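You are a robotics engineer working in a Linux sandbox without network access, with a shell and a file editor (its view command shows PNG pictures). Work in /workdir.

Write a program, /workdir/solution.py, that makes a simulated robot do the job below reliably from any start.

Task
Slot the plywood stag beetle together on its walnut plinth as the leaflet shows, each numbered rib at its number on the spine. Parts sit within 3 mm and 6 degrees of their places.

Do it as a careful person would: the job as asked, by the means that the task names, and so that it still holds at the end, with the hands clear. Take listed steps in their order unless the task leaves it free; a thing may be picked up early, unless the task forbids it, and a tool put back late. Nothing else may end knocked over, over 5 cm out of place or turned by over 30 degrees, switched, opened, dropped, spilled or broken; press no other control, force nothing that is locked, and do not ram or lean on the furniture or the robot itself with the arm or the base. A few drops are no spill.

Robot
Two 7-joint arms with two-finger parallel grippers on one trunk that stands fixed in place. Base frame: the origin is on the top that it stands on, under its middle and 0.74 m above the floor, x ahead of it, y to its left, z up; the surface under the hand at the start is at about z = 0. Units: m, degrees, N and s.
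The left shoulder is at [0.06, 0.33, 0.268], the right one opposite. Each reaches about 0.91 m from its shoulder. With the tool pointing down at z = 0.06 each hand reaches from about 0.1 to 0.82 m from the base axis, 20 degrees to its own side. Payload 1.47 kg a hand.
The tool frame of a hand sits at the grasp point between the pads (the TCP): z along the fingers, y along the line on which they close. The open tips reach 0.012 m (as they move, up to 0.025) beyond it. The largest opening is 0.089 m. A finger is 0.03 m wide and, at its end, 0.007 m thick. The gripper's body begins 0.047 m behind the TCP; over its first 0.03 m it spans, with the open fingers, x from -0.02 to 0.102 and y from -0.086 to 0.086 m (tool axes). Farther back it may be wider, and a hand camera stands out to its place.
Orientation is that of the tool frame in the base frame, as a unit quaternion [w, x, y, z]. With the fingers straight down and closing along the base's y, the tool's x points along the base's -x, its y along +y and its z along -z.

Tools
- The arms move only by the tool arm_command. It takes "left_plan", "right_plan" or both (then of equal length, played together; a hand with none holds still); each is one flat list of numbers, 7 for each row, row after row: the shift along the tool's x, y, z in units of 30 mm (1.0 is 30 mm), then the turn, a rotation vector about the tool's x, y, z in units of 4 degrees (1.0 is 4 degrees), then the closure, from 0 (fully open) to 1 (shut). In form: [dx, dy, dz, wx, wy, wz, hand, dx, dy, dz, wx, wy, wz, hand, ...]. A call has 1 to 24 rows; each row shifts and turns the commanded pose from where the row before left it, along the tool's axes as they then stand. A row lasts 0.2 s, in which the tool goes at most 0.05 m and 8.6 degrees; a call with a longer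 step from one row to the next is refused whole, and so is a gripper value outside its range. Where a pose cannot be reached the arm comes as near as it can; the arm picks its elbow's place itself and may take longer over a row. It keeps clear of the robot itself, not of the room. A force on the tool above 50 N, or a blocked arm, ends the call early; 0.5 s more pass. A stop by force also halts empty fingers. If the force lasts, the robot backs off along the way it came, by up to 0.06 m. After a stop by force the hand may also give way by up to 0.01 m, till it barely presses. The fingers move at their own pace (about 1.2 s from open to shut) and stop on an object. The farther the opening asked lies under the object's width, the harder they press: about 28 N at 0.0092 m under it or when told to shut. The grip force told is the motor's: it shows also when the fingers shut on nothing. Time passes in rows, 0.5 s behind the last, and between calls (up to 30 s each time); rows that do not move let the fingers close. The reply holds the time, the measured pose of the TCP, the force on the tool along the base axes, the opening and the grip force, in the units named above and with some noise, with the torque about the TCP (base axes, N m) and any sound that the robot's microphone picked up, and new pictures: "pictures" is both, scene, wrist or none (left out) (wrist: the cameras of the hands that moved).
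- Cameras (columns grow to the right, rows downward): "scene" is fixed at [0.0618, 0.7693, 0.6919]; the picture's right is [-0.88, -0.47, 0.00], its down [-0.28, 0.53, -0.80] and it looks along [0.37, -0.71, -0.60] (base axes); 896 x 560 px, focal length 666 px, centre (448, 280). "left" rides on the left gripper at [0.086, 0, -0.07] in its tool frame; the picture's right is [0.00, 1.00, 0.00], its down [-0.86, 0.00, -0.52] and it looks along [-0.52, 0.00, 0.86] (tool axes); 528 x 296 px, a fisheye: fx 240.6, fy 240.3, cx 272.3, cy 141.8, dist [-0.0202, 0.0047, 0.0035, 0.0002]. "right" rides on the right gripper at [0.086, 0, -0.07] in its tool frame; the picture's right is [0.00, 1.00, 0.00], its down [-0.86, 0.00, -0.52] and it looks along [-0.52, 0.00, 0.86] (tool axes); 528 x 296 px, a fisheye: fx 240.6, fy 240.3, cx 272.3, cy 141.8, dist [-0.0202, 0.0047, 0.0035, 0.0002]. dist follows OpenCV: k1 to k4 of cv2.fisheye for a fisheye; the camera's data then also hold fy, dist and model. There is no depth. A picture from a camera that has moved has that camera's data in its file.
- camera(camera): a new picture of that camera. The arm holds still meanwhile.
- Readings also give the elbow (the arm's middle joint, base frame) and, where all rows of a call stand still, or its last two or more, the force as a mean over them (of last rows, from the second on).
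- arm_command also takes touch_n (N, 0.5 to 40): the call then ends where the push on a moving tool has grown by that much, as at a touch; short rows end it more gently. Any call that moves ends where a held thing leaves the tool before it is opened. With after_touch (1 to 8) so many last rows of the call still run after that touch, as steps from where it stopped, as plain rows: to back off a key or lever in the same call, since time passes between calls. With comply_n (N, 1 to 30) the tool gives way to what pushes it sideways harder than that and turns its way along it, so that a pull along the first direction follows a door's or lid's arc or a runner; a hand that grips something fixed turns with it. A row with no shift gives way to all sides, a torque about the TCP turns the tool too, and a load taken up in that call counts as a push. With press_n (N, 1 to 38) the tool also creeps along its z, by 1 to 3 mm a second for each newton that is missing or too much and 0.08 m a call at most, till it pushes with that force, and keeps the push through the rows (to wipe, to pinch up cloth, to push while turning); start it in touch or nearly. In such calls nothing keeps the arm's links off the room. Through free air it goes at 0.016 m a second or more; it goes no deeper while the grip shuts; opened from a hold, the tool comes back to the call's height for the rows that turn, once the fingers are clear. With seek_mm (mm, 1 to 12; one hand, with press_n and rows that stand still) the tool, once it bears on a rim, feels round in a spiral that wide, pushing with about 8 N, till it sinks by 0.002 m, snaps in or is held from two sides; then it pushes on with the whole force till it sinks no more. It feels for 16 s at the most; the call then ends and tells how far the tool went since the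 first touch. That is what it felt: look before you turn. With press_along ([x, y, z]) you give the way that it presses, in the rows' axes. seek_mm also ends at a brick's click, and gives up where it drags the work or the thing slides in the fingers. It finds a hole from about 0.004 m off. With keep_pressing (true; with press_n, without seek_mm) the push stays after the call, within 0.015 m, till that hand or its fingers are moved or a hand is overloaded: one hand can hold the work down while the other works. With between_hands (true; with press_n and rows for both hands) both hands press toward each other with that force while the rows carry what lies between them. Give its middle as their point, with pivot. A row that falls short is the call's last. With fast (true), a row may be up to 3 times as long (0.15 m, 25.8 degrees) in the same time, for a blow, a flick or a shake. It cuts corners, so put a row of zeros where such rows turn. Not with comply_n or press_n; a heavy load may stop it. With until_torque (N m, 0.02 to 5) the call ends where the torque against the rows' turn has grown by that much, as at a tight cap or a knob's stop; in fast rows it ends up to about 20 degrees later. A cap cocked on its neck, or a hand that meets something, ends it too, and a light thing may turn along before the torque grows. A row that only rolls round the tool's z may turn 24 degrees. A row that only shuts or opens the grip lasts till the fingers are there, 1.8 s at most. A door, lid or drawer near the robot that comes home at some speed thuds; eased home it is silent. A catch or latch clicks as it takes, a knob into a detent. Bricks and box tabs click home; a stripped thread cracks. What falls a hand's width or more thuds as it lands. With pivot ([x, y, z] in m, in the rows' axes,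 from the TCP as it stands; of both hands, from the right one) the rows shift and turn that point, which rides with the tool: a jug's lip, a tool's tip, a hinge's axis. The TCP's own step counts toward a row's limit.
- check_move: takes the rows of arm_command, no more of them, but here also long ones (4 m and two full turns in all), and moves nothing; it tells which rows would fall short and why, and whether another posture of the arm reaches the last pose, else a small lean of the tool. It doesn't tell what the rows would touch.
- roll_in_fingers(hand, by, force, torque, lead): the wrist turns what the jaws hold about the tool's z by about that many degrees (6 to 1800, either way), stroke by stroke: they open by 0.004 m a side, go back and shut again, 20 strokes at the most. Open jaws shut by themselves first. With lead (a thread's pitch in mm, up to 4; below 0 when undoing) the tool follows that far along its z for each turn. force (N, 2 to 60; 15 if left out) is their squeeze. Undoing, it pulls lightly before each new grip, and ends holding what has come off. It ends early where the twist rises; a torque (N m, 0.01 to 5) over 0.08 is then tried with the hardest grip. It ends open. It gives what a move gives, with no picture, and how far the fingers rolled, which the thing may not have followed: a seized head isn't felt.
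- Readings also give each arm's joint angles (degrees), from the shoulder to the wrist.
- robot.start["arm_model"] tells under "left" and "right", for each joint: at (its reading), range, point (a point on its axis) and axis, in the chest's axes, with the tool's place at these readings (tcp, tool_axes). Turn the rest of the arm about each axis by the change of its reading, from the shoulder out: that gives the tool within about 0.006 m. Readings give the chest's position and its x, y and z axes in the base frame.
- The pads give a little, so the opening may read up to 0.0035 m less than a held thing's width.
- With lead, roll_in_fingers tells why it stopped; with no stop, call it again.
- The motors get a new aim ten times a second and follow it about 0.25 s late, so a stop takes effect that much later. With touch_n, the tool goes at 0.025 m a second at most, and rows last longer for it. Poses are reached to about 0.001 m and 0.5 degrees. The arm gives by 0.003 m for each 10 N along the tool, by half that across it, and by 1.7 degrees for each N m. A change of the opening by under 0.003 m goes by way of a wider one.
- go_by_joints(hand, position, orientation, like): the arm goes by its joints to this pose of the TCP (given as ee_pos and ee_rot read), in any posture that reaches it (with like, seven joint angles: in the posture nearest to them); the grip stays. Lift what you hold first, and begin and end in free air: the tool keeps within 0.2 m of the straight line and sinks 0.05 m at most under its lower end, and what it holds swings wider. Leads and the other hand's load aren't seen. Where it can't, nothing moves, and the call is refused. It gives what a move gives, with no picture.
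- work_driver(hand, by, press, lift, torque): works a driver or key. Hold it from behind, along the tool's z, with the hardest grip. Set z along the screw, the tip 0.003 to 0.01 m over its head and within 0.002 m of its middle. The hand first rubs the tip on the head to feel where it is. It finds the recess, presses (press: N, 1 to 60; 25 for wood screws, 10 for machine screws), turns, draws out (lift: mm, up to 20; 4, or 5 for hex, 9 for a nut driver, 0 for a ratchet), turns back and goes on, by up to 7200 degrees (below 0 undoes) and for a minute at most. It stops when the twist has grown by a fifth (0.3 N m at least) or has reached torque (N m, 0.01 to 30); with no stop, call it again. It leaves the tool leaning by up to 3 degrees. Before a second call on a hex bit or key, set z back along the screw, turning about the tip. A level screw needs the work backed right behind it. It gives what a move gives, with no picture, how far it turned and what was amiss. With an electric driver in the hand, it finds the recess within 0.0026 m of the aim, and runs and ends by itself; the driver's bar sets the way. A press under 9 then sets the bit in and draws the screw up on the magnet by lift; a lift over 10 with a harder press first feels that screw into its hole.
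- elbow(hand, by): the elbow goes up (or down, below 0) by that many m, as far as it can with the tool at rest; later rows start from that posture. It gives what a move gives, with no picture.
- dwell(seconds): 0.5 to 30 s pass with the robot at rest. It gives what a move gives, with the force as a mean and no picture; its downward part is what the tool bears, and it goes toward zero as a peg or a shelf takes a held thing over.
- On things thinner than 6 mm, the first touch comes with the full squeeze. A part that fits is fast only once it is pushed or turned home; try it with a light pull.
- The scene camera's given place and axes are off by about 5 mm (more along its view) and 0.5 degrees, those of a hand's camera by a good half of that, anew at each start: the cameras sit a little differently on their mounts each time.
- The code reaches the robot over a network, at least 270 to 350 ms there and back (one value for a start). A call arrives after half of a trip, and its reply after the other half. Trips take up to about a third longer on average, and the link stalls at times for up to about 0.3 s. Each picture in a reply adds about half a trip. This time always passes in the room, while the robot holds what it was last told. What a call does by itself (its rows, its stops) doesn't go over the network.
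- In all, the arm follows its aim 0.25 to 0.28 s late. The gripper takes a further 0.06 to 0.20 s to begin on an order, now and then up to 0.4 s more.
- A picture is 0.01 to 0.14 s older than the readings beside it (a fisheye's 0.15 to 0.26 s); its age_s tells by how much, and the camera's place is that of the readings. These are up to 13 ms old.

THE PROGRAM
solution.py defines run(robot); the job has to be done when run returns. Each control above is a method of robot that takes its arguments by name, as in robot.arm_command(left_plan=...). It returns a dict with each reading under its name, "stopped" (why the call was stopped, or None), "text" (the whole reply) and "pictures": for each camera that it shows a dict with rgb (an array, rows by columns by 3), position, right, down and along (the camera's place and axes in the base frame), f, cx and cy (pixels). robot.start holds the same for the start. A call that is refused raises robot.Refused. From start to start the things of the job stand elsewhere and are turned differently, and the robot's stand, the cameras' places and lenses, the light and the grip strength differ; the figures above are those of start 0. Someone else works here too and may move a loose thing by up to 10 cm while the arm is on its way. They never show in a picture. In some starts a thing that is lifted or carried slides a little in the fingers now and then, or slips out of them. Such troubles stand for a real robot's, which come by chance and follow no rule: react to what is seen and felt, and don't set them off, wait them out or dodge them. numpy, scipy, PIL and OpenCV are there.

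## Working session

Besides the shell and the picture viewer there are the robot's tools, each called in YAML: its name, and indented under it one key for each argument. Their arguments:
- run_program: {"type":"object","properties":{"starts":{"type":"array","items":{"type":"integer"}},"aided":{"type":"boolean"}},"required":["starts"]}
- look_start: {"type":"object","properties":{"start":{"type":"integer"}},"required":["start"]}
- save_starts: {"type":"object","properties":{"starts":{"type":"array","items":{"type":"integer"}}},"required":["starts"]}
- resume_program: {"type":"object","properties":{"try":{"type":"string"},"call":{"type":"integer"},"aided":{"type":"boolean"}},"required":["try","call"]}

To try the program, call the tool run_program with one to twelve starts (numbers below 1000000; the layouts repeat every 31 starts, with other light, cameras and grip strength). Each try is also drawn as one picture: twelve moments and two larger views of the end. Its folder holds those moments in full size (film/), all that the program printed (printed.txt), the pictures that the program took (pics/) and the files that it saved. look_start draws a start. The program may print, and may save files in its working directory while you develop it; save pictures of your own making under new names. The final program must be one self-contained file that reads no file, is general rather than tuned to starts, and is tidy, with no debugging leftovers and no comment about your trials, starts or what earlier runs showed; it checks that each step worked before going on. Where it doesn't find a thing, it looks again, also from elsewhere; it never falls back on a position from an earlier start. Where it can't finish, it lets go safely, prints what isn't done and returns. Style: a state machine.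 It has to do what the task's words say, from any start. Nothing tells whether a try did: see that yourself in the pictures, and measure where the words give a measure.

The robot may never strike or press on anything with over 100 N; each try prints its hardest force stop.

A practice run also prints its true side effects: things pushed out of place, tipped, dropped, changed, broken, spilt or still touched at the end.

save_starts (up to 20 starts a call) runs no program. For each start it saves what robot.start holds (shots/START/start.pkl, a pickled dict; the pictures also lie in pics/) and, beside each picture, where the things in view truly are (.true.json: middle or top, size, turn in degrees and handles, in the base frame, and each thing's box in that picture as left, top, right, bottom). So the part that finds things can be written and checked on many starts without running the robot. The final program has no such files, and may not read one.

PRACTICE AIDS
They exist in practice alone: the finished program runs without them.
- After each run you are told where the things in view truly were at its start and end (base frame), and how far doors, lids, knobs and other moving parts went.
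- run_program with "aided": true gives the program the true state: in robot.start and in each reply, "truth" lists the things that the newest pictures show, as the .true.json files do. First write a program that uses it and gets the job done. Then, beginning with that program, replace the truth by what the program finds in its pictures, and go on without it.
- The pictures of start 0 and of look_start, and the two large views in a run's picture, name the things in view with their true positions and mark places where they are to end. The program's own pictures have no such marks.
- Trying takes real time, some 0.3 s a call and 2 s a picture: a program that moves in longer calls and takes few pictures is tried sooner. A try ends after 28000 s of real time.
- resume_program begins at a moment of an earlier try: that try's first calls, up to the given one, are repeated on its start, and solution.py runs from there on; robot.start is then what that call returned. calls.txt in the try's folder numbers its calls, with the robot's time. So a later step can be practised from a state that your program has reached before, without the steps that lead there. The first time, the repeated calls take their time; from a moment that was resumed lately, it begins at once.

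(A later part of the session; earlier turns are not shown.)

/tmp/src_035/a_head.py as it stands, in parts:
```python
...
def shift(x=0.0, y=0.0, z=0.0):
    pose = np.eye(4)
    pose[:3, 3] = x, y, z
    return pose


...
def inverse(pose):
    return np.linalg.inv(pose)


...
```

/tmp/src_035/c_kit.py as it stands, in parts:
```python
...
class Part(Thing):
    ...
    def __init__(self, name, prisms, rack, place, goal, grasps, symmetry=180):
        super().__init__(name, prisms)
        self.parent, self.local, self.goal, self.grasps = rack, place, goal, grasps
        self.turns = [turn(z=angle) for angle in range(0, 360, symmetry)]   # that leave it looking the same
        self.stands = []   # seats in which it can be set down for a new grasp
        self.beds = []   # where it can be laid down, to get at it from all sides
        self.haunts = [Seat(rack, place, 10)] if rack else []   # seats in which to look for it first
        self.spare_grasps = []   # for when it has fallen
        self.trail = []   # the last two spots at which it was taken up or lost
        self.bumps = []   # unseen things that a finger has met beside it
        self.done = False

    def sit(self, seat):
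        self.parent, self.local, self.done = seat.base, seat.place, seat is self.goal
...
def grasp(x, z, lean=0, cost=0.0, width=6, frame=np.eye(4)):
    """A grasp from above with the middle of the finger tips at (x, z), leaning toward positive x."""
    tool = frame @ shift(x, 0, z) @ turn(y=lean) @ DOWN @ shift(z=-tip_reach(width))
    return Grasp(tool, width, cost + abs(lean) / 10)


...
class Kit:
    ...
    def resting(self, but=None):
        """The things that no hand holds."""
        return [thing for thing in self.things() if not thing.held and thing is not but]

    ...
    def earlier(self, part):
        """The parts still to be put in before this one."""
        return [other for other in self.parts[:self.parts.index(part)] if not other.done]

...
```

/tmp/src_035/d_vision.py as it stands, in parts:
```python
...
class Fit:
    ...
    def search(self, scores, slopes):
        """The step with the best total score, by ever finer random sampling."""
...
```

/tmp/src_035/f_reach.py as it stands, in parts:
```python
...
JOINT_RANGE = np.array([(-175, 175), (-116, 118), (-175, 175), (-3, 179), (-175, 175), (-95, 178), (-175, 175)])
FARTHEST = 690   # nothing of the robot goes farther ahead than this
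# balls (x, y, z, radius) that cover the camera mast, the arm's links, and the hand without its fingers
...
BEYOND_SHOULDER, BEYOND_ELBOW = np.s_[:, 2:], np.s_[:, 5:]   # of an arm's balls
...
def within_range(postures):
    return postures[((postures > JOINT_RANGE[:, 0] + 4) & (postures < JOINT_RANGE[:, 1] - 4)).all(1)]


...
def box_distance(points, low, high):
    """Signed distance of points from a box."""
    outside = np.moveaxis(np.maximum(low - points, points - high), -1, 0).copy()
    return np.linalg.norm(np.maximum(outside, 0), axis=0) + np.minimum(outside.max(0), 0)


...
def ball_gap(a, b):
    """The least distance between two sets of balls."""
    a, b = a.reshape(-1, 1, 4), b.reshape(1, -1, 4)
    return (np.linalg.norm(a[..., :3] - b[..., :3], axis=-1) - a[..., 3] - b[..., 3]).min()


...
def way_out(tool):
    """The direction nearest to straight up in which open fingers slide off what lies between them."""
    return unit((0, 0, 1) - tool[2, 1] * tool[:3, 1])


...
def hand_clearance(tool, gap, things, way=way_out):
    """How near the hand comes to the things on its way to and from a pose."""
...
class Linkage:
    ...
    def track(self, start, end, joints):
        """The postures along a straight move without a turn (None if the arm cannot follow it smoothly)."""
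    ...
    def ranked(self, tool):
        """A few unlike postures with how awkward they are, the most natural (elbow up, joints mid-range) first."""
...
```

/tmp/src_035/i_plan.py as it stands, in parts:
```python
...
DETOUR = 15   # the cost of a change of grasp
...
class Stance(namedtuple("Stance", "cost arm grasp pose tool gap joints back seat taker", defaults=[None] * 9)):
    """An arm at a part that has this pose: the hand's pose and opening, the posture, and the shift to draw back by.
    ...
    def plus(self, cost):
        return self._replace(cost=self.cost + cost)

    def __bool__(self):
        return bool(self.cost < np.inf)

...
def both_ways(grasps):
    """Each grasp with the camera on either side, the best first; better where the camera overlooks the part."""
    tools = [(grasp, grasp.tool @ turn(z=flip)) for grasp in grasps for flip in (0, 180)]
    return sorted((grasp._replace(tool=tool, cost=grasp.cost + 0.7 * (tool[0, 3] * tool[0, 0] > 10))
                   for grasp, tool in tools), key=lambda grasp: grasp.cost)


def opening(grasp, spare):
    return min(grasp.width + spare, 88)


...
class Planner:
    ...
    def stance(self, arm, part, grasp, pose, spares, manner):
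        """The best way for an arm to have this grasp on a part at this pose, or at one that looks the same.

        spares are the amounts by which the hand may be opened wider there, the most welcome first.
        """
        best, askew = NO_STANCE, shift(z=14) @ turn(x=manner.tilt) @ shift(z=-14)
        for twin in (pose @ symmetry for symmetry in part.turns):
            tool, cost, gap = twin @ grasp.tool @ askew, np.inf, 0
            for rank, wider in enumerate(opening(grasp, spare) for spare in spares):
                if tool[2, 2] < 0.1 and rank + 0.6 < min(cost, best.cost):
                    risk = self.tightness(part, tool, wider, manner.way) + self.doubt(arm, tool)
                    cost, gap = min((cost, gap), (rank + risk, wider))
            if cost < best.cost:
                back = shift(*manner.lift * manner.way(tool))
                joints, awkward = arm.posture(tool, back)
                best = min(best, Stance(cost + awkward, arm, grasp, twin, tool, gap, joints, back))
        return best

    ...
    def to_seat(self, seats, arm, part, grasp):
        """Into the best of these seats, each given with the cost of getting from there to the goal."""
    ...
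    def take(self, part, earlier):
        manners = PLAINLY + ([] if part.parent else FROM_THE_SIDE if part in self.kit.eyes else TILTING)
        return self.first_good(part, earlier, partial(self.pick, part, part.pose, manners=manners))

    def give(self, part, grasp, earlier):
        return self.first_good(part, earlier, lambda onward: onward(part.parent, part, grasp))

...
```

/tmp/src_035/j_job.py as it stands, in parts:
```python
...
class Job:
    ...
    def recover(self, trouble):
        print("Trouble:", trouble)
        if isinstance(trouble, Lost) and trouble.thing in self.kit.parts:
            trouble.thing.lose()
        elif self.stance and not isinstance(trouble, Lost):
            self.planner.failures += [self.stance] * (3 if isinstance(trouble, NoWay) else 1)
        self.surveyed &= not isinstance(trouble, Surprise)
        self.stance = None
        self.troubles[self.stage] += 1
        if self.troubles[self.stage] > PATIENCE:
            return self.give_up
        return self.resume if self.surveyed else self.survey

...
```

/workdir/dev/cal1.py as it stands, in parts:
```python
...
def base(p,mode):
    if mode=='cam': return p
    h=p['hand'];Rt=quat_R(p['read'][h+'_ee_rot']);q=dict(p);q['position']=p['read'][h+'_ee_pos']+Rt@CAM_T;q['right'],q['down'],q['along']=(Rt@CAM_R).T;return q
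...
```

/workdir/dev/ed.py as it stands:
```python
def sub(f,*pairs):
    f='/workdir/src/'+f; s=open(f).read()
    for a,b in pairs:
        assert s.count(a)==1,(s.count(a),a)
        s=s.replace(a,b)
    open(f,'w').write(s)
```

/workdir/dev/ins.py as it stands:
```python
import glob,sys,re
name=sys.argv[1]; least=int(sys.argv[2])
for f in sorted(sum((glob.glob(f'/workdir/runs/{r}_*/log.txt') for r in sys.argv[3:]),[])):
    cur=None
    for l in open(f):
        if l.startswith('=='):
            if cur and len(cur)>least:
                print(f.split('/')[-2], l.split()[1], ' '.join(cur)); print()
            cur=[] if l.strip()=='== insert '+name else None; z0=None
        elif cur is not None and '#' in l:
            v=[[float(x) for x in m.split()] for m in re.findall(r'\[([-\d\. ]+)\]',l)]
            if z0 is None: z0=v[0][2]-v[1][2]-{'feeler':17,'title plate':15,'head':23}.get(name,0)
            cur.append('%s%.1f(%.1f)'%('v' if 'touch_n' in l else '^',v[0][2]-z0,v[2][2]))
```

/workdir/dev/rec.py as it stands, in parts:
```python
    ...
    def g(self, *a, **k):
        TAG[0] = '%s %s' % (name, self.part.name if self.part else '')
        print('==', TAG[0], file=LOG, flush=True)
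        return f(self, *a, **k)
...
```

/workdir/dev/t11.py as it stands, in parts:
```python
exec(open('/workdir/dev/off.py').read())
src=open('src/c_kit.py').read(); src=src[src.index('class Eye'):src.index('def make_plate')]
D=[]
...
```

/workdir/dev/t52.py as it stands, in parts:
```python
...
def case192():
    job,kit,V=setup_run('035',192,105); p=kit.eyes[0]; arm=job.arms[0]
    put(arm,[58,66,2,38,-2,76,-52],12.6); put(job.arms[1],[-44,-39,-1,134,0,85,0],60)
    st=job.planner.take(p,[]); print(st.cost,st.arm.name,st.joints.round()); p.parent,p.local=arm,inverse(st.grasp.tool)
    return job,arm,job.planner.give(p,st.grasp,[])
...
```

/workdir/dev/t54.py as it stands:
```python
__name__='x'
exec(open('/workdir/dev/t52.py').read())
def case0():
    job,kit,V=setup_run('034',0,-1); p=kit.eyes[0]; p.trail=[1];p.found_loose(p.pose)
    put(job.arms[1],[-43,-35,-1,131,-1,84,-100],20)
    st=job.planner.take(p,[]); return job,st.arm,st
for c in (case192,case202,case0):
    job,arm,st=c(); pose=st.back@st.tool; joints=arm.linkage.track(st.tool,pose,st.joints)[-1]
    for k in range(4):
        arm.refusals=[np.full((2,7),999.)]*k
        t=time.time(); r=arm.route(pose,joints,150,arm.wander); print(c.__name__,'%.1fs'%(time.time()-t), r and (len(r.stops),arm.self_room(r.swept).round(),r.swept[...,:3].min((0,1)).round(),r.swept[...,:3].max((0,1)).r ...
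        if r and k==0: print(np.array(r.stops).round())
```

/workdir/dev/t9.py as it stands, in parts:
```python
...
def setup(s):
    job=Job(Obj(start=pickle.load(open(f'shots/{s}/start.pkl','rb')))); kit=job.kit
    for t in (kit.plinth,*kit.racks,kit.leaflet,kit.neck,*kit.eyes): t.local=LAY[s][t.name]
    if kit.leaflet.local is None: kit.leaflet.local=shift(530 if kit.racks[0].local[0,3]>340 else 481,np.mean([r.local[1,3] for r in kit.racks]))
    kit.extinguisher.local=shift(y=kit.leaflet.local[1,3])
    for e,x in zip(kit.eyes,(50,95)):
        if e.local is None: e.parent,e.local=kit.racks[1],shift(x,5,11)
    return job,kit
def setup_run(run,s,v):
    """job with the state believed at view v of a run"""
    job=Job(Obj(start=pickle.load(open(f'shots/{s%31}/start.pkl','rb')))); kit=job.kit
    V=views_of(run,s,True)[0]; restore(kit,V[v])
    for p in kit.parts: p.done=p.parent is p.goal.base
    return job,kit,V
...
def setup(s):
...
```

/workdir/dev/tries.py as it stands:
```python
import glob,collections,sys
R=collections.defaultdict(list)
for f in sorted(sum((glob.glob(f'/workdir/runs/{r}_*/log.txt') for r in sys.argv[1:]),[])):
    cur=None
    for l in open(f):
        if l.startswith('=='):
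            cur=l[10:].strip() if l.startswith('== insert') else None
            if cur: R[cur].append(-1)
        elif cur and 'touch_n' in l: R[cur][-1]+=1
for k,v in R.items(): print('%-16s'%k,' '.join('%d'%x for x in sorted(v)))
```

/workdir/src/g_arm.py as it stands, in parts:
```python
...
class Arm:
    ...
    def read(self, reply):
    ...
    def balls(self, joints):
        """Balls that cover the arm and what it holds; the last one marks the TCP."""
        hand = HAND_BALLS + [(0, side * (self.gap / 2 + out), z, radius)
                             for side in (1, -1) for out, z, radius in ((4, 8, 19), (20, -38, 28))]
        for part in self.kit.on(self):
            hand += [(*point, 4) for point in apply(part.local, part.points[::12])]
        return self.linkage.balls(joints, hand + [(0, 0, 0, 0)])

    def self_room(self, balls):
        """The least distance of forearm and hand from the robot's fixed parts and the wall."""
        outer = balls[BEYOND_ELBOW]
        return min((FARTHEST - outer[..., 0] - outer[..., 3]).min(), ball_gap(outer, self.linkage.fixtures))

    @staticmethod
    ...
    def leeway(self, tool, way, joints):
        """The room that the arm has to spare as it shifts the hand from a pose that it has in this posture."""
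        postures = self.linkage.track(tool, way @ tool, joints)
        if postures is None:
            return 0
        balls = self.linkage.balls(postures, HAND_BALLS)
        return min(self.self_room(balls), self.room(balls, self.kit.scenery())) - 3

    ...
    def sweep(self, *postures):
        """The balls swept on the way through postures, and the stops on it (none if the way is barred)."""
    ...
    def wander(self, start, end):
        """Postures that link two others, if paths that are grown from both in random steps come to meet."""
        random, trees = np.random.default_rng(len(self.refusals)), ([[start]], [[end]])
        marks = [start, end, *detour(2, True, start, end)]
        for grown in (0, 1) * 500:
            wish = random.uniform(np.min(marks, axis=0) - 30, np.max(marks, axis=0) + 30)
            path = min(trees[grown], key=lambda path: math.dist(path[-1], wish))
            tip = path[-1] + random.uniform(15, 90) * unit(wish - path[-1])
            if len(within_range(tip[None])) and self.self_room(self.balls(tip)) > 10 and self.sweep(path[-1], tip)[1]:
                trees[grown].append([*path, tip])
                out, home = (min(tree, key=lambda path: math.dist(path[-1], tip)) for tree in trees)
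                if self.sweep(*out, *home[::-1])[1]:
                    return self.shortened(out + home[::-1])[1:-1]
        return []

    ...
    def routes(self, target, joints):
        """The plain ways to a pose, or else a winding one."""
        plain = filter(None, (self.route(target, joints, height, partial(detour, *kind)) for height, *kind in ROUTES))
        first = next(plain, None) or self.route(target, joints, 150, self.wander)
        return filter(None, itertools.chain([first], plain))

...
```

```bash
cd /workdir; python - <<'E'
exec(open('/workdir/dev/ed.py').read())
sub('g_arm.py',
('''            if len(within_range(tip[None])) and self.self_room(self.balls(tip)) > 10 and self.sweep(path[-1], tip)[1]:
''','''            if len(within_range(tip[None])) and self.self_room(self.balls(tip)) > 10 and self.sweep(path[-1], tip)[1]:
'''),
('''        """The least distance of forearm and hand from the robot's fixed parts and the wall."""
        outer = balls[BEYOND_ELBOW]
        return min((FARTHEST - outer[..., 0] - outer[..., 3]).min(), ball_gap(outer, self.linkage.fixtures))
''','''        """The least distance of forearm and hand from the robot's fixed parts and from the bounds."""
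        outer = balls[BEYOND_ELBOW]
        return min((-box_distance(outer[..., :3], *BOUNDS) - outer[..., 3]).min(), ball_gap(outer, self.linkage.fixtures))
'''))
sub('f_reach.py',("FARTHEST = 690   # nothing of the robot goes farther ahead than this","BOUNDS = np.array([(-300, -1100, -100), (690, 1100, 900)])   # the box that the forearms and the hands keep within"))
E
grep -n FARTHEST src/* dev/sim.py; python dev/t54.py; grep -v REFUSED runs/035_start193/log.txt | grep -B12 -A3 "== recover" | cut -c1-170 | grep -v "touch_n': [4-9]" | tail -52 | head -36
```

```text
16.368247431921453 left [ 58.  69.   0.  42.  -0.  69. -52.]
case192 1.9s []
case192 1.8s []
case192 1.8s []
case192 2.2s []
case202 0.1s (4, np.float64(-1.0), array([-154.,   25.,   82.]), array([209., 599., 867.]))
[[104. -72.  -1. 152.  93.  52.  13.]
 [107. -81.  -1. 125.  84.   6.  -9.]
 [ 92. -53.  19. 141. 165. -46.  -0.]
 [124.  -4.  14. 151. 171. -65. -35.]]
case202 0.1s (4, np.float64(-1.0), array([-154.,  -42.,   82.]), array([158., 574., 719.]))
case202 0.0s (3, np.float64(-1.0), array([-154., -115.,   82.]), array([378., 572., 565.]))
case202 0.1s (3, np.float64(-0.0), array([-154.,  -68.,   82.]), array([291., 572., 565.]))
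case0 0.1s (3, np.float64(15.0), array([ -32., -557.,  111.]), array([ 544., -144.,  598.]))
[[  5.  -0.  14. 164.  62. -48. -37.]
 [ -1.  37.  90. 171. 128. -88.   6.]
 [  9.  40. 103. 171. 118. -88.   5.]]
case0 0.2s (5, np.float64(14.0), array([ -41., -557.,   50.]), array([452., 177., 598.]))
case0 0.1s (3, np.float64(35.0), array([ -44., -557.,  115.]), array([509.,  69., 598.]))
case0 0.1s (4, np.float64(7.0), array([ -54., -557.,   35.]), array([589.,  94., 598.]))
     fit v91 0.99 | rack of the ribs [-0.8  0.   0.   0.   0.  -0.1] | rack of the ribs 84/84
     fit v91 0.96 | rib 8 [ 0.   0.1 -0.   0.3 -0.   0.1] | rib 8 52/52
== grip rib 8
   #391 t=953 l r1  at [289.2 685.6  46.3] err [0.3 1.2 1.1] F [-0.2  0.   0.2] gap 6.0 
   #392 t=955 l r8  at [289.7 685.9 105.5] err [0.8 1.5 0.3] F [-0.5  0.3  0.2] gap 6.0 
== carry rib 8
   #393 t=957 l r3  at [288.2 683.6 188.9] err [-0.7 -0.8 -1.1] F [0.6 0.  0.2] gap 6.0 
== recover rib 8
== survey rib 8
   #394 t=964 l go  at [142.8 172.7 335.9] err [-0.6  0.4  0.7] F [ 0.1 -0.2  0. ] gap 0.3 [ 74. -77.   1. 152.  -9.  90.  33.]
   #395 t=965 l r1 {'pictures': 'wrist'} at [142.9 172.7 335.6] err [-0.5  0.4  0.4] F [-0.3 -0.2  0.1] gap 0.3 
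--
   #598 t=1455 l r1  at [436.2 467.  330. ] err [0.3 0.2 0. ] F [-0.1 -0.1 -0. ] gap 27.1 
   #599 t=1458 r go  at [ 439.7 -262.7  270.7] err [-0.1 -0.3 -0.3] F [ 0.6  0.4 -0.3] gap 19.6 [ 10. -18.  -1. 128.   1.  70.  46.]
   #600 t=1460 r go  at [ 257.2 -528.3  329.6] err [-0.8 -0.3 -0.4] F [-0.3 -0.7  0.7] gap 19.6 [-43. -39.  -1. 134.  -1.  85.   1.]
   #601 t=1463 l go  at [ 451.9 -209.4  241.5] err [0.3 1.2 1.5] F [-1.3 -0.7 -0.5] gap 27.1 [ 54.  45.   0.  50.  -0.  85. -36.]
   #603 t=1472 l r1 {'pictures': 'wrist'} at [ 451.5 -210.6   94.4] err [-0.1 -0.   1.5] F [0. 0. 0.] gap 27.1 
     fit v139 0.93 | right eye [0.2 0.3 0.  0.  0.  0. ] | right eye 28/28
== grip right eye
   #605 t=1477 l r1  at [ 452.1 -209.9   34.2] err [0.2 0.4 1.3] F [-0.   0.3  0.2] gap 0.2 
   #606 t=1479 l r1  at [ 452.1 -209.9   34.2] err [0.2 0.4 1.3] F [-0.1 -0.2 -0.1] gap 26.8 
   #607 t=1482 l r8  at [ 452.  -209.8   94.6] err [0.1 0.5 1.7] F [-0.7  0.2  0.6] gap 26.8 
== recover right eye
== survey right eye
   #608 t=1484 l go  at [175.5  55.4 335.9] err [0.1 0.6 0.7] F [ 0.6 -0.7 -0.3] gap 26.8 [ 72. -49.   2. 144.  -9.  71.  35.]
   #609 t=1485 l r1 {'pictures': 'wrist'} at [175.8  54.9 335.4] err [0.4 0.1 0.2] F [-0.2 -0.1  0.2] gap 26.8 
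--
   #642 t=1582 l go  at [ -9.1 724.1 273.9] err [0.2 0.9 0.4] F [-0.1 -0.5 -0.5] gap 26.8 [-98. -15.  -2. 124.  -0.  70. -30.]
   #643 t=1585 l go  at [416.9 510.6 273.5] err [0.8 0.2 0. ] F [ 0.4  0.3 -0.7] gap 26.8 [-26. -15.  -1. 125.  -0.  70.  19.]
   #644 t=1588 l go  at [336.2  42.3 273.9] err [0.2 0.8 0.4] F [-0.5 -0.4 -1.3] gap 26.8 [ 44. -15.   2. 125.   0.  70.  67.]
   #645 t=1592 l go  at [ 536.7 -180.5  190.3] err [-0.2  0.1  0.3] F [-0.7  0.2  0.5] gap 26.8 [46. 58.  2. 34. -2. 87. 68.]
   #647 t=1598 l r1 {'pictures': 'wrist'} at [ 537.3 -179.9   87.7] err [0.4 0.7 0.8] F [ 0.2  0.1 -0.2] gap 26.8 
     fit v156 0.92 | right eye [-0.2 -0.  -0.2  0.  -0.  -0. ] | right eye 35/36
== grip right eye
   #649 t=1603 l r1  at [ 535.8 -181.3   28.6] err [-1.  -0.5  1.7] F [-0.3  0.1  0. ] gap 12.8 
   #650 t=1606 l r8  at [ 535.5 -180.9   88.1] err [-1.3 -0.1  1.2] F [ 0.5  0.4 -0.5] gap 12.8 
```

```bash
cd /workdir; python - <<'E'
exec(open('/workdir/dev/ed.py').read())
sub('c_kit.py',('''        self.done = False

    def sit''','''        self.dead_ends = []   # stances at it to which an arm found no way
        self.done = False

    def sit'''))
sub('i_plan.py',('''                best = min(best, Stance(cost + awkward, arm, grasp, twin, tool, gap, joints, back))
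''','''                stance = Stance(cost + awkward, arm, grasp, twin, tool, gap, joints, back)
                best = min(best, stance.plus(2 * DETOUR * sum(map(stance.resembles, part.dead_ends))))
'''),
('''    def __bool__(self):''','''    def resembles(self, other):
        return bool(self) and self.arm is other.arm and np.abs(self.joints - other.joints)[:6].max() < 30

    def __bool__(self):'''))
sub('j_job.py',('''            self.planner.failures += [self.stance] * (3 if isinstance(trouble, NoWay) else 1)
''','''            self.planner.failures.append(self.stance)
            if isinstance(trouble, NoWay):
                self.part.dead_ends.append(self.stance)
'''))
E
cat > dev/t55.py <<'E'
__name__='x'
exec(open('/workdir/dev/t52.py').read())
job,arm,st=case192(); p=job.kit.eyes[0]; g=st.grasp
def way(st):
    pose=st.back@st.tool; joints=st.arm.linkage.track(st.tool,pose,st.joints)[-1]
    r=next(st.arm.routes(pose,joints),None); print('%.1f'%st.cost,st.arm.name,st.joints.round(),st.seat and st.seat.base.name,bool(st.taker),r and len(r.stops)); return r
for _ in range(3):
  while st and not way(st):
    p.dead_ends.append(st); st=job.planner.give(p,g,[])
  if not st or st.seat is p.goal: break
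  p.sit(st.seat); st=job.planner.take(p,[]); print('take'); way(st); g=st.grasp; p.parent,p.local=st.arm,inverse(g.tool); st=job.planner.give(p,g,[])
E
python dev/t55.py; sed -n '/== carry right eye/,/== insert/p' runs/035_start193/log.txt | cut -c1-220 | tail -32; python dev/ins.py "title plate" 8 035 | cut -c1-400; python dev/ins.py "wide leg arch" 8 035 | cut -c1-400; python dev/tries.py 035
```

```text
Still running in the background as job /tmp/bash_jobs.1000/b28ebabdcc79 (pid 14667).
```

```bash
kill -- -$(cat /tmp/bash_jobs.1000/b28ebabdcc79/pid); cd /workdir; sed -i 's/while st and not way(st):/while st and len(p.dead_ends)<4 and not way(st):/' dev/t55.py; timeout 100 python -u dev/t55.py
```

```text
16.368247431921453 left [ 58.  69.   0.  42.  -0.  69. -52.]
5.5 left [120.  60. -13.  78. -33. 123. 148.] head False None
35.5 left [120.  60. -13.  78. -33. 123. 148.] head False None
65.5 left [120.  60. -13.  78. -33. 123. 148.] head False None
95.5 left [120.  60. -13.  78. -33. 123. 148.] head False None
```

```bash
cd /workdir; sed -n '/== carry right eye/,/== insert/p' runs/035_start193/log.txt | cut -c1-200 | tail -26; python dev/ins.py "title plate" 8 035 | cut -c1-300; python dev/ins.py "wide leg arch" 8 035 | cut -c1-300; python dev/tries.py 035
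```

```text
== carry right eye
== recover right eye
== carry right eye
   #651 t=1610 l r6  at [ 566.1 -112.1  239.7] err [-0.1 -1.9 -0.3] F [ 0.3 -0.7 -0.8] gap 12.8 
   #652 t=1613 l go  at [322.3 -38.1 174.2] err [0.8 0.4 0.5] F [-0.1  0.3  0.8] gap 12.8 [ 62.  33.   4.  85. -21. 104. 108.]
   #653 t=1615 l go  at [218.2  81.7 240. ] err [-0.3  0.1  0. ] F [ 0.  -0.3 -0.1] gap 12.8 [ 83.  19.  10. 122. -44. 122. 156.]
   #654 t=1620 l r14 {'touch_n': 6} at [218.4  81.  134.4] err [-0.1 -0.6 -1.2] F [-0.1 -0.7 -0.8] gap 12.8 
== align right eye
   #655 t=1623 r go  at [ 335.  -311.2  327. ] err [-0.2 -0.4  0.2] F [0.4 1.  0.4] gap 19.6 [  3. -40.   0. 135.   0.  85.  16.]
   #656 t=1626 r go  at [287.7 120.4 198.4] err [-1.2  0.2  0.2] F [ 0.  -0.5  0. ] gap 19.6 [ 51.  40.   2.  69.  20. 108.  32.]
   #657 t=1627 r r1 {'pictures': 'wrist'} at [288.3 119.6 198.6] err [-0.6 -0.6  0.4] F [-0.2  0.2 -0.1] gap 19.6 
   #658 t=1628 l r1 {'pictures': 'wrist'} at [218.4  81.3 134.5] err [-0.1 -0.3 -1.1] F [-0.1  0.   0.2] gap 12.8 
     fit v158 0.84 | plinth [-0.  -0.4  0.   0.   0.  -0.3] | plinth 69/69
     fit v158 0.88 | head [-0.1  0.1  0.   0.  -0.  -0. ] | head 246/284
     fit v158 0.83 | right eye [0.  0.2 0.  0.  0.  0. ] | right eye 24/27
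     fit v158 0.86 | right eye [0.  0.3 0.1 0.3 0.  0. ] | right eye 24/26
== insert right eye
035_start191 release v15.3(-0.5) v10.4(0.2) v10.4(0.7) ^12.5(0.1) v10.0(1.1) ^12.4(-0.1) v10.1(0.7) ^13.2(-0.3) v10.0(-0.2) ^13.4(-0.1) v0.6(1.7)

035_start193 recover v14.6(0.5) v5.3(0.3) v5.3(0.5) ^6.3(0.2) v5.1(1.1) ^7.4(-0.1) v5.5(0.3) ^7.5(-0.7) v5.2(0.3) ^8.8(0.2) v5.1(5.9) ^8.1(-0.3) v5.3(0.3) ^7.4(-0.4) v5.4(1.6) ^6.9(-0.4) v5.4(-0.1) ^7.0(-0.4) v5.2(1.2) ^7.7(0.1) v5.2(0.6) ^6.5(-0.0) v5.1(0.4) ^7.5(0.0) v5.3(0.4) ^7.7(0.2) v5.2(1.0) 

035_start193 recover v15.3(0.5) v11.4(0.6) ^14.6(-0.3) v10.4(0.6) v10.2(-0.5) ^12.2(-0.1) v11.4(0.5) ^12.8(-0.0) v11.4(0.9) ^13.5(0.2) v10.6(0.7) ^11.7(-0.0) v10.6(0.4) ^13.6(0.1) v10.4(1.1) ^12.8(0.4) v11.5(0.0) ^12.6(0.2) v11.4(0.4) ^14.2(-0.1) v10.5(0.9) ^13.5(-0.2) v11.6(0.7) ^12.4(0.1) v11.7(0.

035_start193 release v15.2(0.6) v9.9(-0.2) v5.3(0.0) v5.1(-0.2) ^6.5(-0.2) v1.6(0.9) v1.1(-0.1) ^1.2(0.3) v0.2(-0.3)

035_start196 release v15.3(-0.1) v10.7(-0.8) ^14.9(-0.1) v10.6(-0.3) ^14.9(0.0) v11.4(0.0) ^14.6(-0.2) v10.6(-0.3) ^14.3(-0.3) v11.2(0.4) ^14.4(-0.2) v12.0(1.0) ^14.2(0.1) v0.1(4.1)

035_start198 release v15.1(-0.4) v11.5(0.4) ^13.8(0.2) v12.0(0.4) ^14.3(0.0) v12.0(0.2) ^15.1(-0.3) v11.0(1.8) ^14.1(0.2) v11.4(0.3) ^14.7(-0.1) v11.6(0.7) ^14.6(0.1) v0.3(2.2)

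035_start195 recover v0.0(0.2) v-4.0(0.0) ^0.0(-0.2) v-3.3(0.0) ^-0.2(-0.2) v-4.0(0.1) ^-0.1(-0.2) v-3.7(0.3) ^-0.2(-0.4) v-3.2(0.3) ^-0.8(0.0) v-3.6(0.0) ^-0.3(-0.1) v-3.4(0.9) ^-0.3(0.1) v-3.2(0.9) ^-0.5(0.0) v-3.3(1.3) ^-0.2(0.4) v-3.6(0.6) ^-0.3(-0.0) v-3.4(-0.5) ^-0.2(0.1) v-4.1(0.5) ^-0.8(-0.2

035_start196 release v-0.3(-0.7) v-5.1(-0.7) v-4.9(1.0) ^-2.6(0.0) v-4.5(-0.4) ^-2.6(0.1) v-3.2(-0.1) ^-2.4(-0.3) v-4.2(-0.5) ^-2.2(0.2) v-14.4(1.3)

035_start198 release v-0.6(-0.1) v-3.0(0.4) ^-0.7(-0.1) v-4.8(0.4) v-4.8(0.5) ^-2.2(-0.2) v-4.0(0.1) ^-2.3(0.2) v-4.8(-0.1) ^-2.3(-0.0) v-3.6(0.7) ^-1.5(0.0) v-14.9(1.7)

wide leg arch    1 1 2 2 2 2 3 3 4 4 6 7 18
medium leg arch  1 2 2 2 2 3 3 3 5 6 8 9
narrow leg arch  1 1 1 1 2 2 2 2 2 3 3 5
spine            1 1 1 1 2 2 2 2 2 2 2 3
rib 1            2 2 2 2 2 2 2 2 2 2 2 3
rib 2            2 2 2 2 2 2 2 2 2 2 2 5
rib 3            2 2 2 2 2 2 3 3 4 4 5 6
rib 4            2 2 2 2 2 2 2 2 2 2 2 10
rib 5            2 2 3 3 4 4 4 5 5 6 7
rib 6            2 2 2 2 2 2 2 2 2 4 6
rib 7            2 2 2 2 2 3 3 3 4 4 5
rib 8            2 2 2 2 2 2 2 4 4 4 21
neck             1 1 1 2 2 2 3 3 4 7 19
left wing rail   2 2 2 2 2 2 2 4 4 4
right wing rail  2 2 2 2 3 3 3 3 4
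head             2 2 2 2 2 3 3 4 7
left eye         1 1 1 1 1 1 1 1
right eye        1 1 1 1 1 1 2 6
title plate      2 2 2 2 3 3 6 6 7 7 19 20
feeler           2 2 2 2 3 3 4 6
```

```bash
cd /workdir; cat > dev/t56.py <<'E'
exec(open('/workdir/dev/t9.py').read())
def opts(job,kit,p):
    out=[]
    for g in both_ways(p.grasps):
        for sym in p.turns:
            tool=p.goal.pose@sym@g.tool
            if way_out(tool)[2]<0.9 or tool[2,2]>0.1: continue
            c=hand_clearance(tool,opening(g,5),kit.resting(p))
            if c<-1.5: continue
            for arm in job.arms:
                R=list(arm.linkage.ranked(tool))
                if not R: continue
                lw,j,cost=max(((arm.leeway(tool,shift(z=20),j),j,cost) for j,cost in R),key=lambda x:x[0])
                if lw>-8 and lw!=0: out.append((round(lw,1),arm.name,'c%.1f'%c,'gcost %.1f'%g.cost,tool[:3,3].round(),j.round()))
    for o in sorted(out,key=lambda o:-o[0])[:12]: print(*o)
job,kit,V=setup_run('035',192,105); opts(job,kit,kit.eyes[0]); print(kit.plinth.pose[:2,3])
job,kit=setup(6); print(kit.plinth.pose[:2,3])
for q in kit.earlier(kit.eyes[0]): q.sit(q.goal)
st=job.planner.take(kit.eyes[0],[]); print(st.cost,st.arm.name,st.grasp.cost); s2=job.planner.to_seat([(0,kit.eyes[0].goal)],st.arm,kit.eyes[0],st.grasp); print(s2.cost,s2.joints)
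E
timeout 200 python -u dev/t56.py; cat dev/sims.sh; ls /tmp/sim* 2>/dev/null; grep -A6 "^start 6$" /tmp/sim*.txt
```

```text
61.2 left c-0.7 gcost 4.5 [ 89. -61. 128.] [  83.   14.  -18.  123.   39.   79. -146.]
61.2 right c-0.7 gcost 4.5 [ 89. -61. 128.] [  80.  -18.  -27.  158.   37.   63. -138.]
61.2 left c0.6 gcost 4.5 [ 89. -60. 128.] [  73.   38.  -16.  102. -133.  -77.   31.]
61.2 right c0.6 gcost 4.5 [ 89. -60. 128.] [  73.  -11.  -17.  152.   36.   70. -145.]
60.2 left c1.8 gcost 4.5 [ 89. -59. 128.] [  52.   33.    8.  109. -139.  -65.   42.]
60.2 right c1.8 gcost 4.5 [ 89. -59. 128.] [  43.   -6.   15.  147.   34.   76. -152.]
60.2 left c1.8 gcost 4.5 [ 89. -59. 128.] [  62.   33.   -4.  110. -134.  -68. -143.]
60.2 right c1.8 gcost 4.5 [ 89. -59. 128.] [ 69.  -6. -11. 147.  32.  74.  30.]
58.3 left c-0.0 gcost 3.0 [ 83. -61. 129.] [ 91.   7. -17. 126.  27.  69.  38.]
58.3 right c-0.0 gcost 3.0 [ 83. -61. 129.] [ 52. -32.  13. 165.  44.  58.  55.]
57.0 left c1.9 gcost 3.0 [ 83. -60. 129.] [ 97.   4. -24. 131.  30.  65.  44.]
57.0 right c1.9 gcost 3.0 [ 83. -60. 129.] [ 78. -27. -14. 162.  28.  54.  58.]
[204.34 -90.  ]
[204. -91.]
1.875048678238873 right 0.0
1.3791870234947572 [  84.76  -32.26    0.64  164.16    0.46   48.1  -124.  ]
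export OMP_NUM_THREADS=1 OPENBLAS_NUM_THREADS=1; cd /workdir
A=${1:-0}; B=${2:-30}
(python dev/sim.py $(seq $A 2 $B) > /tmp/sa.txt 2>&1 &  python dev/sim.py $(seq $((A+1)) 2 $B) > /tmp/sb.txt 2>&1; wait); cat /tmp/sa.txt /tmp/sb.txt | uniq | cut -c1-110 | tr -s ' ' | tr '\n' ';' | sed 's/start /\n/g; s/The beetle is complete./OK/g' | grep -v '^[0-9]*;OK' | cut -c1-420
/tmp/sims_out.txt
```

```bash
cd /workdir; timeout 60 python - <<'E'
import glob,re
for f in sorted(sum((glob.glob(f'runs/{r}_*/log.txt') for r in ('02[6-9]','03[0-5]')),[])):
    cur=None;last=None;out=[]
    for l in open(f):
        if l.startswith('=='):
            if cur and last and last[0]+2<0.55*last[1]: out.append('%s %d/%d>%s'%(cur,*last,l.split()[1]))
            cur=l[3:].strip() if l.split()[1] in('align','hand_over','hold_up') else None; last=None
        elif cur and l.startswith('     fit'):
            m=re.search(r'\| '+cur.split(' ',1)[1]+r' (\d+)/(\d+)',l)
            if m:
                n=(int(m[1]),int(m[2]))
                if not last or n[0]/max(n[1],1)>last[0]/max(last[1],1): last=n
    if out: print(f[5:-8],'; '.join(out))
E
sed -n '/def root/,/^$/p' src/b_shapes.py; grep -n "levelled\|LEVELS =" src/*
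```

```text
027_start3 align left eye 6/18>insert
028_start16 align left eye 8/27>insert; hand_over left eye 16/34>carry; align left eye 0/20>insert
029_start128 align right eye 11/27>insert
030_start153 align left eye 8/29>insert
030_start175 align right eye 7/19>insert
033_start187 align title plate 31/70>insert
034_start16 hold_up left eye 24/48>insert
034_start179 align left eye 9/21>insert
034_start187 align feeler 28/84>insert
035_start197 hand_over right wing rail 32/180>recover; hand_over right wing rail 65/183>recover; hand_over right wing rail 52/164>recover; hand_over right wing rail 50/187>recover; hand_over right wing rail 51/143>recover; hand_over right wing rail 43/157>recover; hand_over right wing rail 36/154>recover
035_start202 hand_over neck 17/40>carry; align neck 20/48>insert
    def root(self):
        """The lowest thing of the stack that this one belongs to."""
        return self.parent.root if isinstance(self.parent, Thing) else self

src/e_survey.py:4:LEVELS = {TABLE: 0, PLY: 16, WALNUT: 24}   # of the table and the tops of the racks and the plinth
src/e_survey.py:237:def levelled(part):
src/h_scout.py:193:            pose, square = part.pose, self.settle(views, part, [levelled(part)], RESTING, (3, 2))
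```

```bash
cd /workdir; grep -n "settle.*neck" runs/035_start202/log.txt | head -4; grep -v REFUSED runs/035_start202/log.txt | awk '/== approach neck/{p=1} p' | awk '/== recover/{exit} 1' | cut -c1-200 | awk '/== insert/{n=0;i=1} /== release/{i=0} {n++} !(i&&n>7)'; python dev/ins.py "rib 8" 20 035 | cut -c1-400
```

```text
80:     settle v23 neck 3 0.86 130 [571.4 428.3  31.2] [-129.  117.   14.]
81:     settle v23 neck 3 0.74 68 [570.4 430.4  24. ] [-134.  120.    0.]
531:     settle v86 neck 2 0.40 -19 [339.6  -0.5 255.9] [ 15. -27.  59.]
555:     settle v88 neck 2 0.40 -22 [191.8 252.5 102. ] [ 23.  -0. 177.]
== approach neck
   #303 t=750 l r1  at [226.5 228.5 160.5] err [ 0.6  0.9 -0.5] F [-0.1  0.2 -0.1] gap 20.1 
   #304 t=755 l go  at [572.2 446.7 150.6] err [0.1 0.6 0.6] F [-0.8 -0.4 -0.2] gap 20.1 [-18.  20.  -2. 104.  22.  64.  65.]
   #305 t=758 l r6 {'touch_n': 6} at [571.8 447.4 105.1] err [-0.3  1.3  0.4] F [-0.3 -0.1 -0.1] gap 20.1 
   #306 t=759 l r1 {'pictures': 'wrist'} at [571.9 447.4 105.5] err [-0.2  1.3  0.8] F [0.  0.4 0.1] gap 20.1 
     fit v84 0.93 | neck [-0.8 -0.4 -0.1 -0.   0.   0. ] | neck 39/40
== grip neck
   #307 t=763 l r13 {'touch_n': 4} at [570.2 445.6  45.8] err [0.4 0.6 1.1] F [0.5 0.7 0.4] gap 20.1 
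   #308 t=764 l r1  at [569.8 445.5  45.9] err [0.  0.5 1.2] F [0.1 0.1 0. ] gap 5.9 
   #309 t=767 l r8  at [571.8 444.5 105.1] err [-0.1 -0.8  0.4] F [ 0.   0.1 -0.4] gap 5.9 
== carry neck
== hand_over neck
   #310 t=778 l r7  at [572.1 445.9 291. ] err [0.2 0.6 1. ] F [ 0.1 -0.4 -0.3] gap 5.9 
   #311 t=781 l go  at [467.  169.6 241.9] err [-0.  -0.6  0.4] F [-0.2  0.5 -0.4] gap 5.9 [ -8.  16.   2. 110.  50.  98. -38.]
   #312 t=784 l go  at [350.5  18.1 290.1] err [-0.2 -0.5  0.1] F [ 0.2  0.1 -0.7] gap 5.9 [   3.   19.    8.  130.   82.  113. -147.]
   #313 t=786 l r4 {'touch_n': 6} at [350.8  18.8 266.3] err [0.1 0.2 0.4] F [-0.3  0.6 -0.3] gap 5.9 
   #314 t=789 r go  at [ 238.1 -119.7  326.8] err [-0.1 -0.3  0. ] F [ 0.3 -0.4  0.4] gap 12.6 [ 47. -40.   2. 135.   1.  85.  84.]
   #315 t=791 r go  at [389.3 -38.4 355.2] err [ 0.4 -0.2  0.2] F [ 0.1 -0.2 -0.1] gap 12.6 [ 22.   9.   0.  91.  33. 106.  55.]
   #316 t=792 r r1 {'pictures': 'wrist'} at [389.2 -38.5 354.9] err [ 0.3 -0.3 -0.1] F [0.2 0.2 0.2] gap 12.6 
   #317 t=793 l r1 {'pictures': 'wrist'} at [350.7  18.8 266.5] err [-0.   0.2  0.6] F [0.2 0.1 0.3] gap 5.9 
     fit v86 0.26 | neck [ 0.  0.  0. -0.  0.  0.] | neck 14/52
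     fit v86 0.26 | neck [-0.9  0.   1.7 -0.   0.4  0. ] | neck 16/60
     settle v86 neck 2 0.40 -19 [339.6  -0.5 255.9] [ 15. -27.  59.]
     fit v86 0.40 | neck [ 0.5 -0.  -0.1  0.  -0.2 -0. ] | neck 17/40
   #318 t=796 r r1  at [389.2 -38.5 354.9] err [ 0.3 -0.3 -0.1] F [ 0.2 -0.2 -0.2] gap 15.9 
   #319 t=798 r go  at [ 595.7 -242.4  419.7] err [-0.2  0.2  0.7] F [0.  0.2 0.3] gap 15.9 [ 14. -17.  -1. 125. -40.  29. -21.]
   #320 t=801 r go  at [ 281.  -102.   314.4] err [-0.1  0.1 -0. ] F [0.4 0.1 0.3] gap 15.9 [   9.  -43.   -5.  158. -116.  -47.  -95.]
   #321 t=806 r r19 {'touch_n': 4} at [318.6 -38.5 267.4] err [ 0.2 -1.3  0.3] F [-0.4 -0.2 -1. ] gap 15.9 
   #322 t=807 r r1  at [318.3 -38.4 267.5] err [-0.1 -1.2  0.4] F [-0.7  0.7 -0. ] gap 6.1 
   #323 t=809 l r1  at [350.7  18.6 266.4] err [-0.   0.   0.5] F [ 0.5 -0.2 -0. ] gap 16.0 
   #324 t=813 l r16  at [393.9  92.9 239.3] err [ 0.3 -0.   0.4] F [ 0.  -0.5  0.4] gap 16.0 
== carry neck
   #325 t=817 l go  at [258.  528.1 330.1] err [0.  0.1 0.1] F [ 0.1  0.7 -0.2] gap 16.0 [-44. -39.  -1. 134.  -0.  85.   1.]
   #326 t=819 r go  at [395.3   1.4 399.2] err [0.1 0.3 0.9] F [ 0.6 -0.1  0.7] gap 6.1 [  26.  -21.   -3.  153.  -53.  -41. -102.]
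   #327 t=823 r go  at [548.9  92.9 356.6] err [ 0.8 -0.   0.4] F [ 0.9 -0.1  0. ] gap 6.1 [ 46.   6.  -4. 108. -19.  25. -21.]
   #328 t=827 r go  at [294.3 218.9 290.2] err [ 0.3 -0.6  0.2] F [0.1 0.3 0.1] gap 6.1 [60. 32.  2. 62. 12. 92. 63.]
   #329 t=835 r r22 {'touch_n': 6} at [226.5 251.8 139.7] err [0.5 0.2 0.2] F [0.7 0.  0.2] gap 6.1 
== align neck
   #330 t=836 l go  at [202.2 413.2 231.5] err [-0.5 -0.1  0.4] F [0.  0.6 0.5] gap 16.0 [-58. -33.  -2. 149.  18. 101.  27.]
   #331 t=838 l r1 {'pictures': 'wrist'} at [202.6 413.4 231.2] err [-0.1  0.1  0.1] F [0.2 0.1 0.1] gap 16.0 
   #332 t=839 r r1 {'pictures': 'wrist'} at [226.4 251.9 139.5] err [ 0.4  0.3 -0. ] F [ 0.2  0.1 -0.3] gap 6.1 
     fit v88 0.81 | plinth [-0.1  0.5  0.   0.   0.   0. ] | plinth 240/290
     fit v88 0.73 | spine [-0.  -0.2  0.1 -0.1 -0.1 -0.1] | spine 106/154
     fit v88 0.18 | neck [-0.  0.  0.  0.  0.  0.] | neck 9/48
     fit v88 0.14 | neck [ 0.8 -0.   0.5  0.   0.2  0. ] | neck 7/47
     settle v88 neck 2 0.40 -22 [191.8 252.5 102. ] [ 23.  -0. 177.]
     fit v88 0.40 | neck [ 0.3  0.   0.2 -0.   1.   0. ] | neck 20/48
== insert neck
   #333 t=844 r r4 {'touch_n': 3} at [227.2 250.8 128.9] err [ 0.9 -0.6  0.1] F [ 0.6  0.4 -0.3] gap 6.1 
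   #334 t=849 r r24 {'touch_n': 3.5} at [228.4 252.2 106.6] err [0. 0. 0.] F [0.5 0.9 1. ] rot [-0.07  0.22  0.39] gap 6.1  stopped in row 23 (right hand): the force on the tool changed by as much as 
   #335 t=851 r r5 {'touch_n': 3.5} at [228.4 251.7 106.8] err [0. 0. 0.] F [ 0.  -0.4  0.7] rot [ 0.21 -0.14 -0.11] gap 6.1  stopped in row 4 (right hand): the force on the tool changed by as much as
   #336 t=852 r r3  at [227.7 252.1 106.9] err [-0.8 -0.2  0.1] F [ 0.3 -0.5  0.8] gap 6.1 
   #337 t=854 r r5 {'touch_n': 4.5} at [228.1 252.1 106.8] err [0. 0. 0.] F [-0.7 -0.4  0.5] rot [-0.27  0.11 -0.28] gap 6.1  stopped in row 4 (right hand): the force on the tool changed by as much as
   #338 t=855 r r3  at [228.2 252.  107. ] err [-0.3 -0.2  0.2] F [ 0.3 -0.1  0. ] gap 6.1 
== release neck
   #370 t=911 r r1  at [227.6 252.3 105.7] err [-0.7  0.1 -0.5] F [0.3 0.2 0.1] gap 12.6 
   #371 t=913 r r6  at [228.2 252.2 156. ] err [-0.1  0.  -0.2] F [-0.1 -0.1  0.1] gap 12.6 
== verify neck
   #372 t=914 l r1 {'pictures': 'wrist'} at [202.6 413.4 231.2] err [-0.1  0.1  0.1] F [-0.1  0.2 -0.1] gap 16.0 
   #373 t=915 r r1 {'pictures': 'wrist'} at [228.2 252.  155.9] err [-0.1 -0.2 -0.3] F [ 0.2 -0.2 -0.2] gap 12.6 
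     fit v90 0.74 | plinth [-0.1  0.1  0.   0.   0.   0.2] | plinth 240/290
     fit v90 0.32 | neck [-0.  -0.2 -6.7  0.2  0.1  0. ] | neck 26/80
035_start193 release v0.0(-0.1) v-26.7(1.7) v-29.2(0.8) v-29.7(0.4) ^-29.7(0.2) v-30.1(0.8) ^-29.8(0.1) v-30.5(-0.5) ^-30.2(0.5) v-31.0(0.8) v-31.2(1.1) ^-31.0(0.5) v-31.2(1.1) ^-31.2(-0.0) v-32.1(1.3) ^-32.0(-0.1) v-32.5(0.8) ^-32.3(0.3) v-34.6(0.9) v-34.6(0.5) ^-34.3(0.4) v-35.4(0.6) ^-35.4(0.3) v-35.8(1.1) ^-35.2(0.6) v-35.9(0.8) ^-35.2(0.1) v-36.2(4.5) v-36.6(5.4) ^-35.9(-0.2) v-36.8(3.0) ^-36
```

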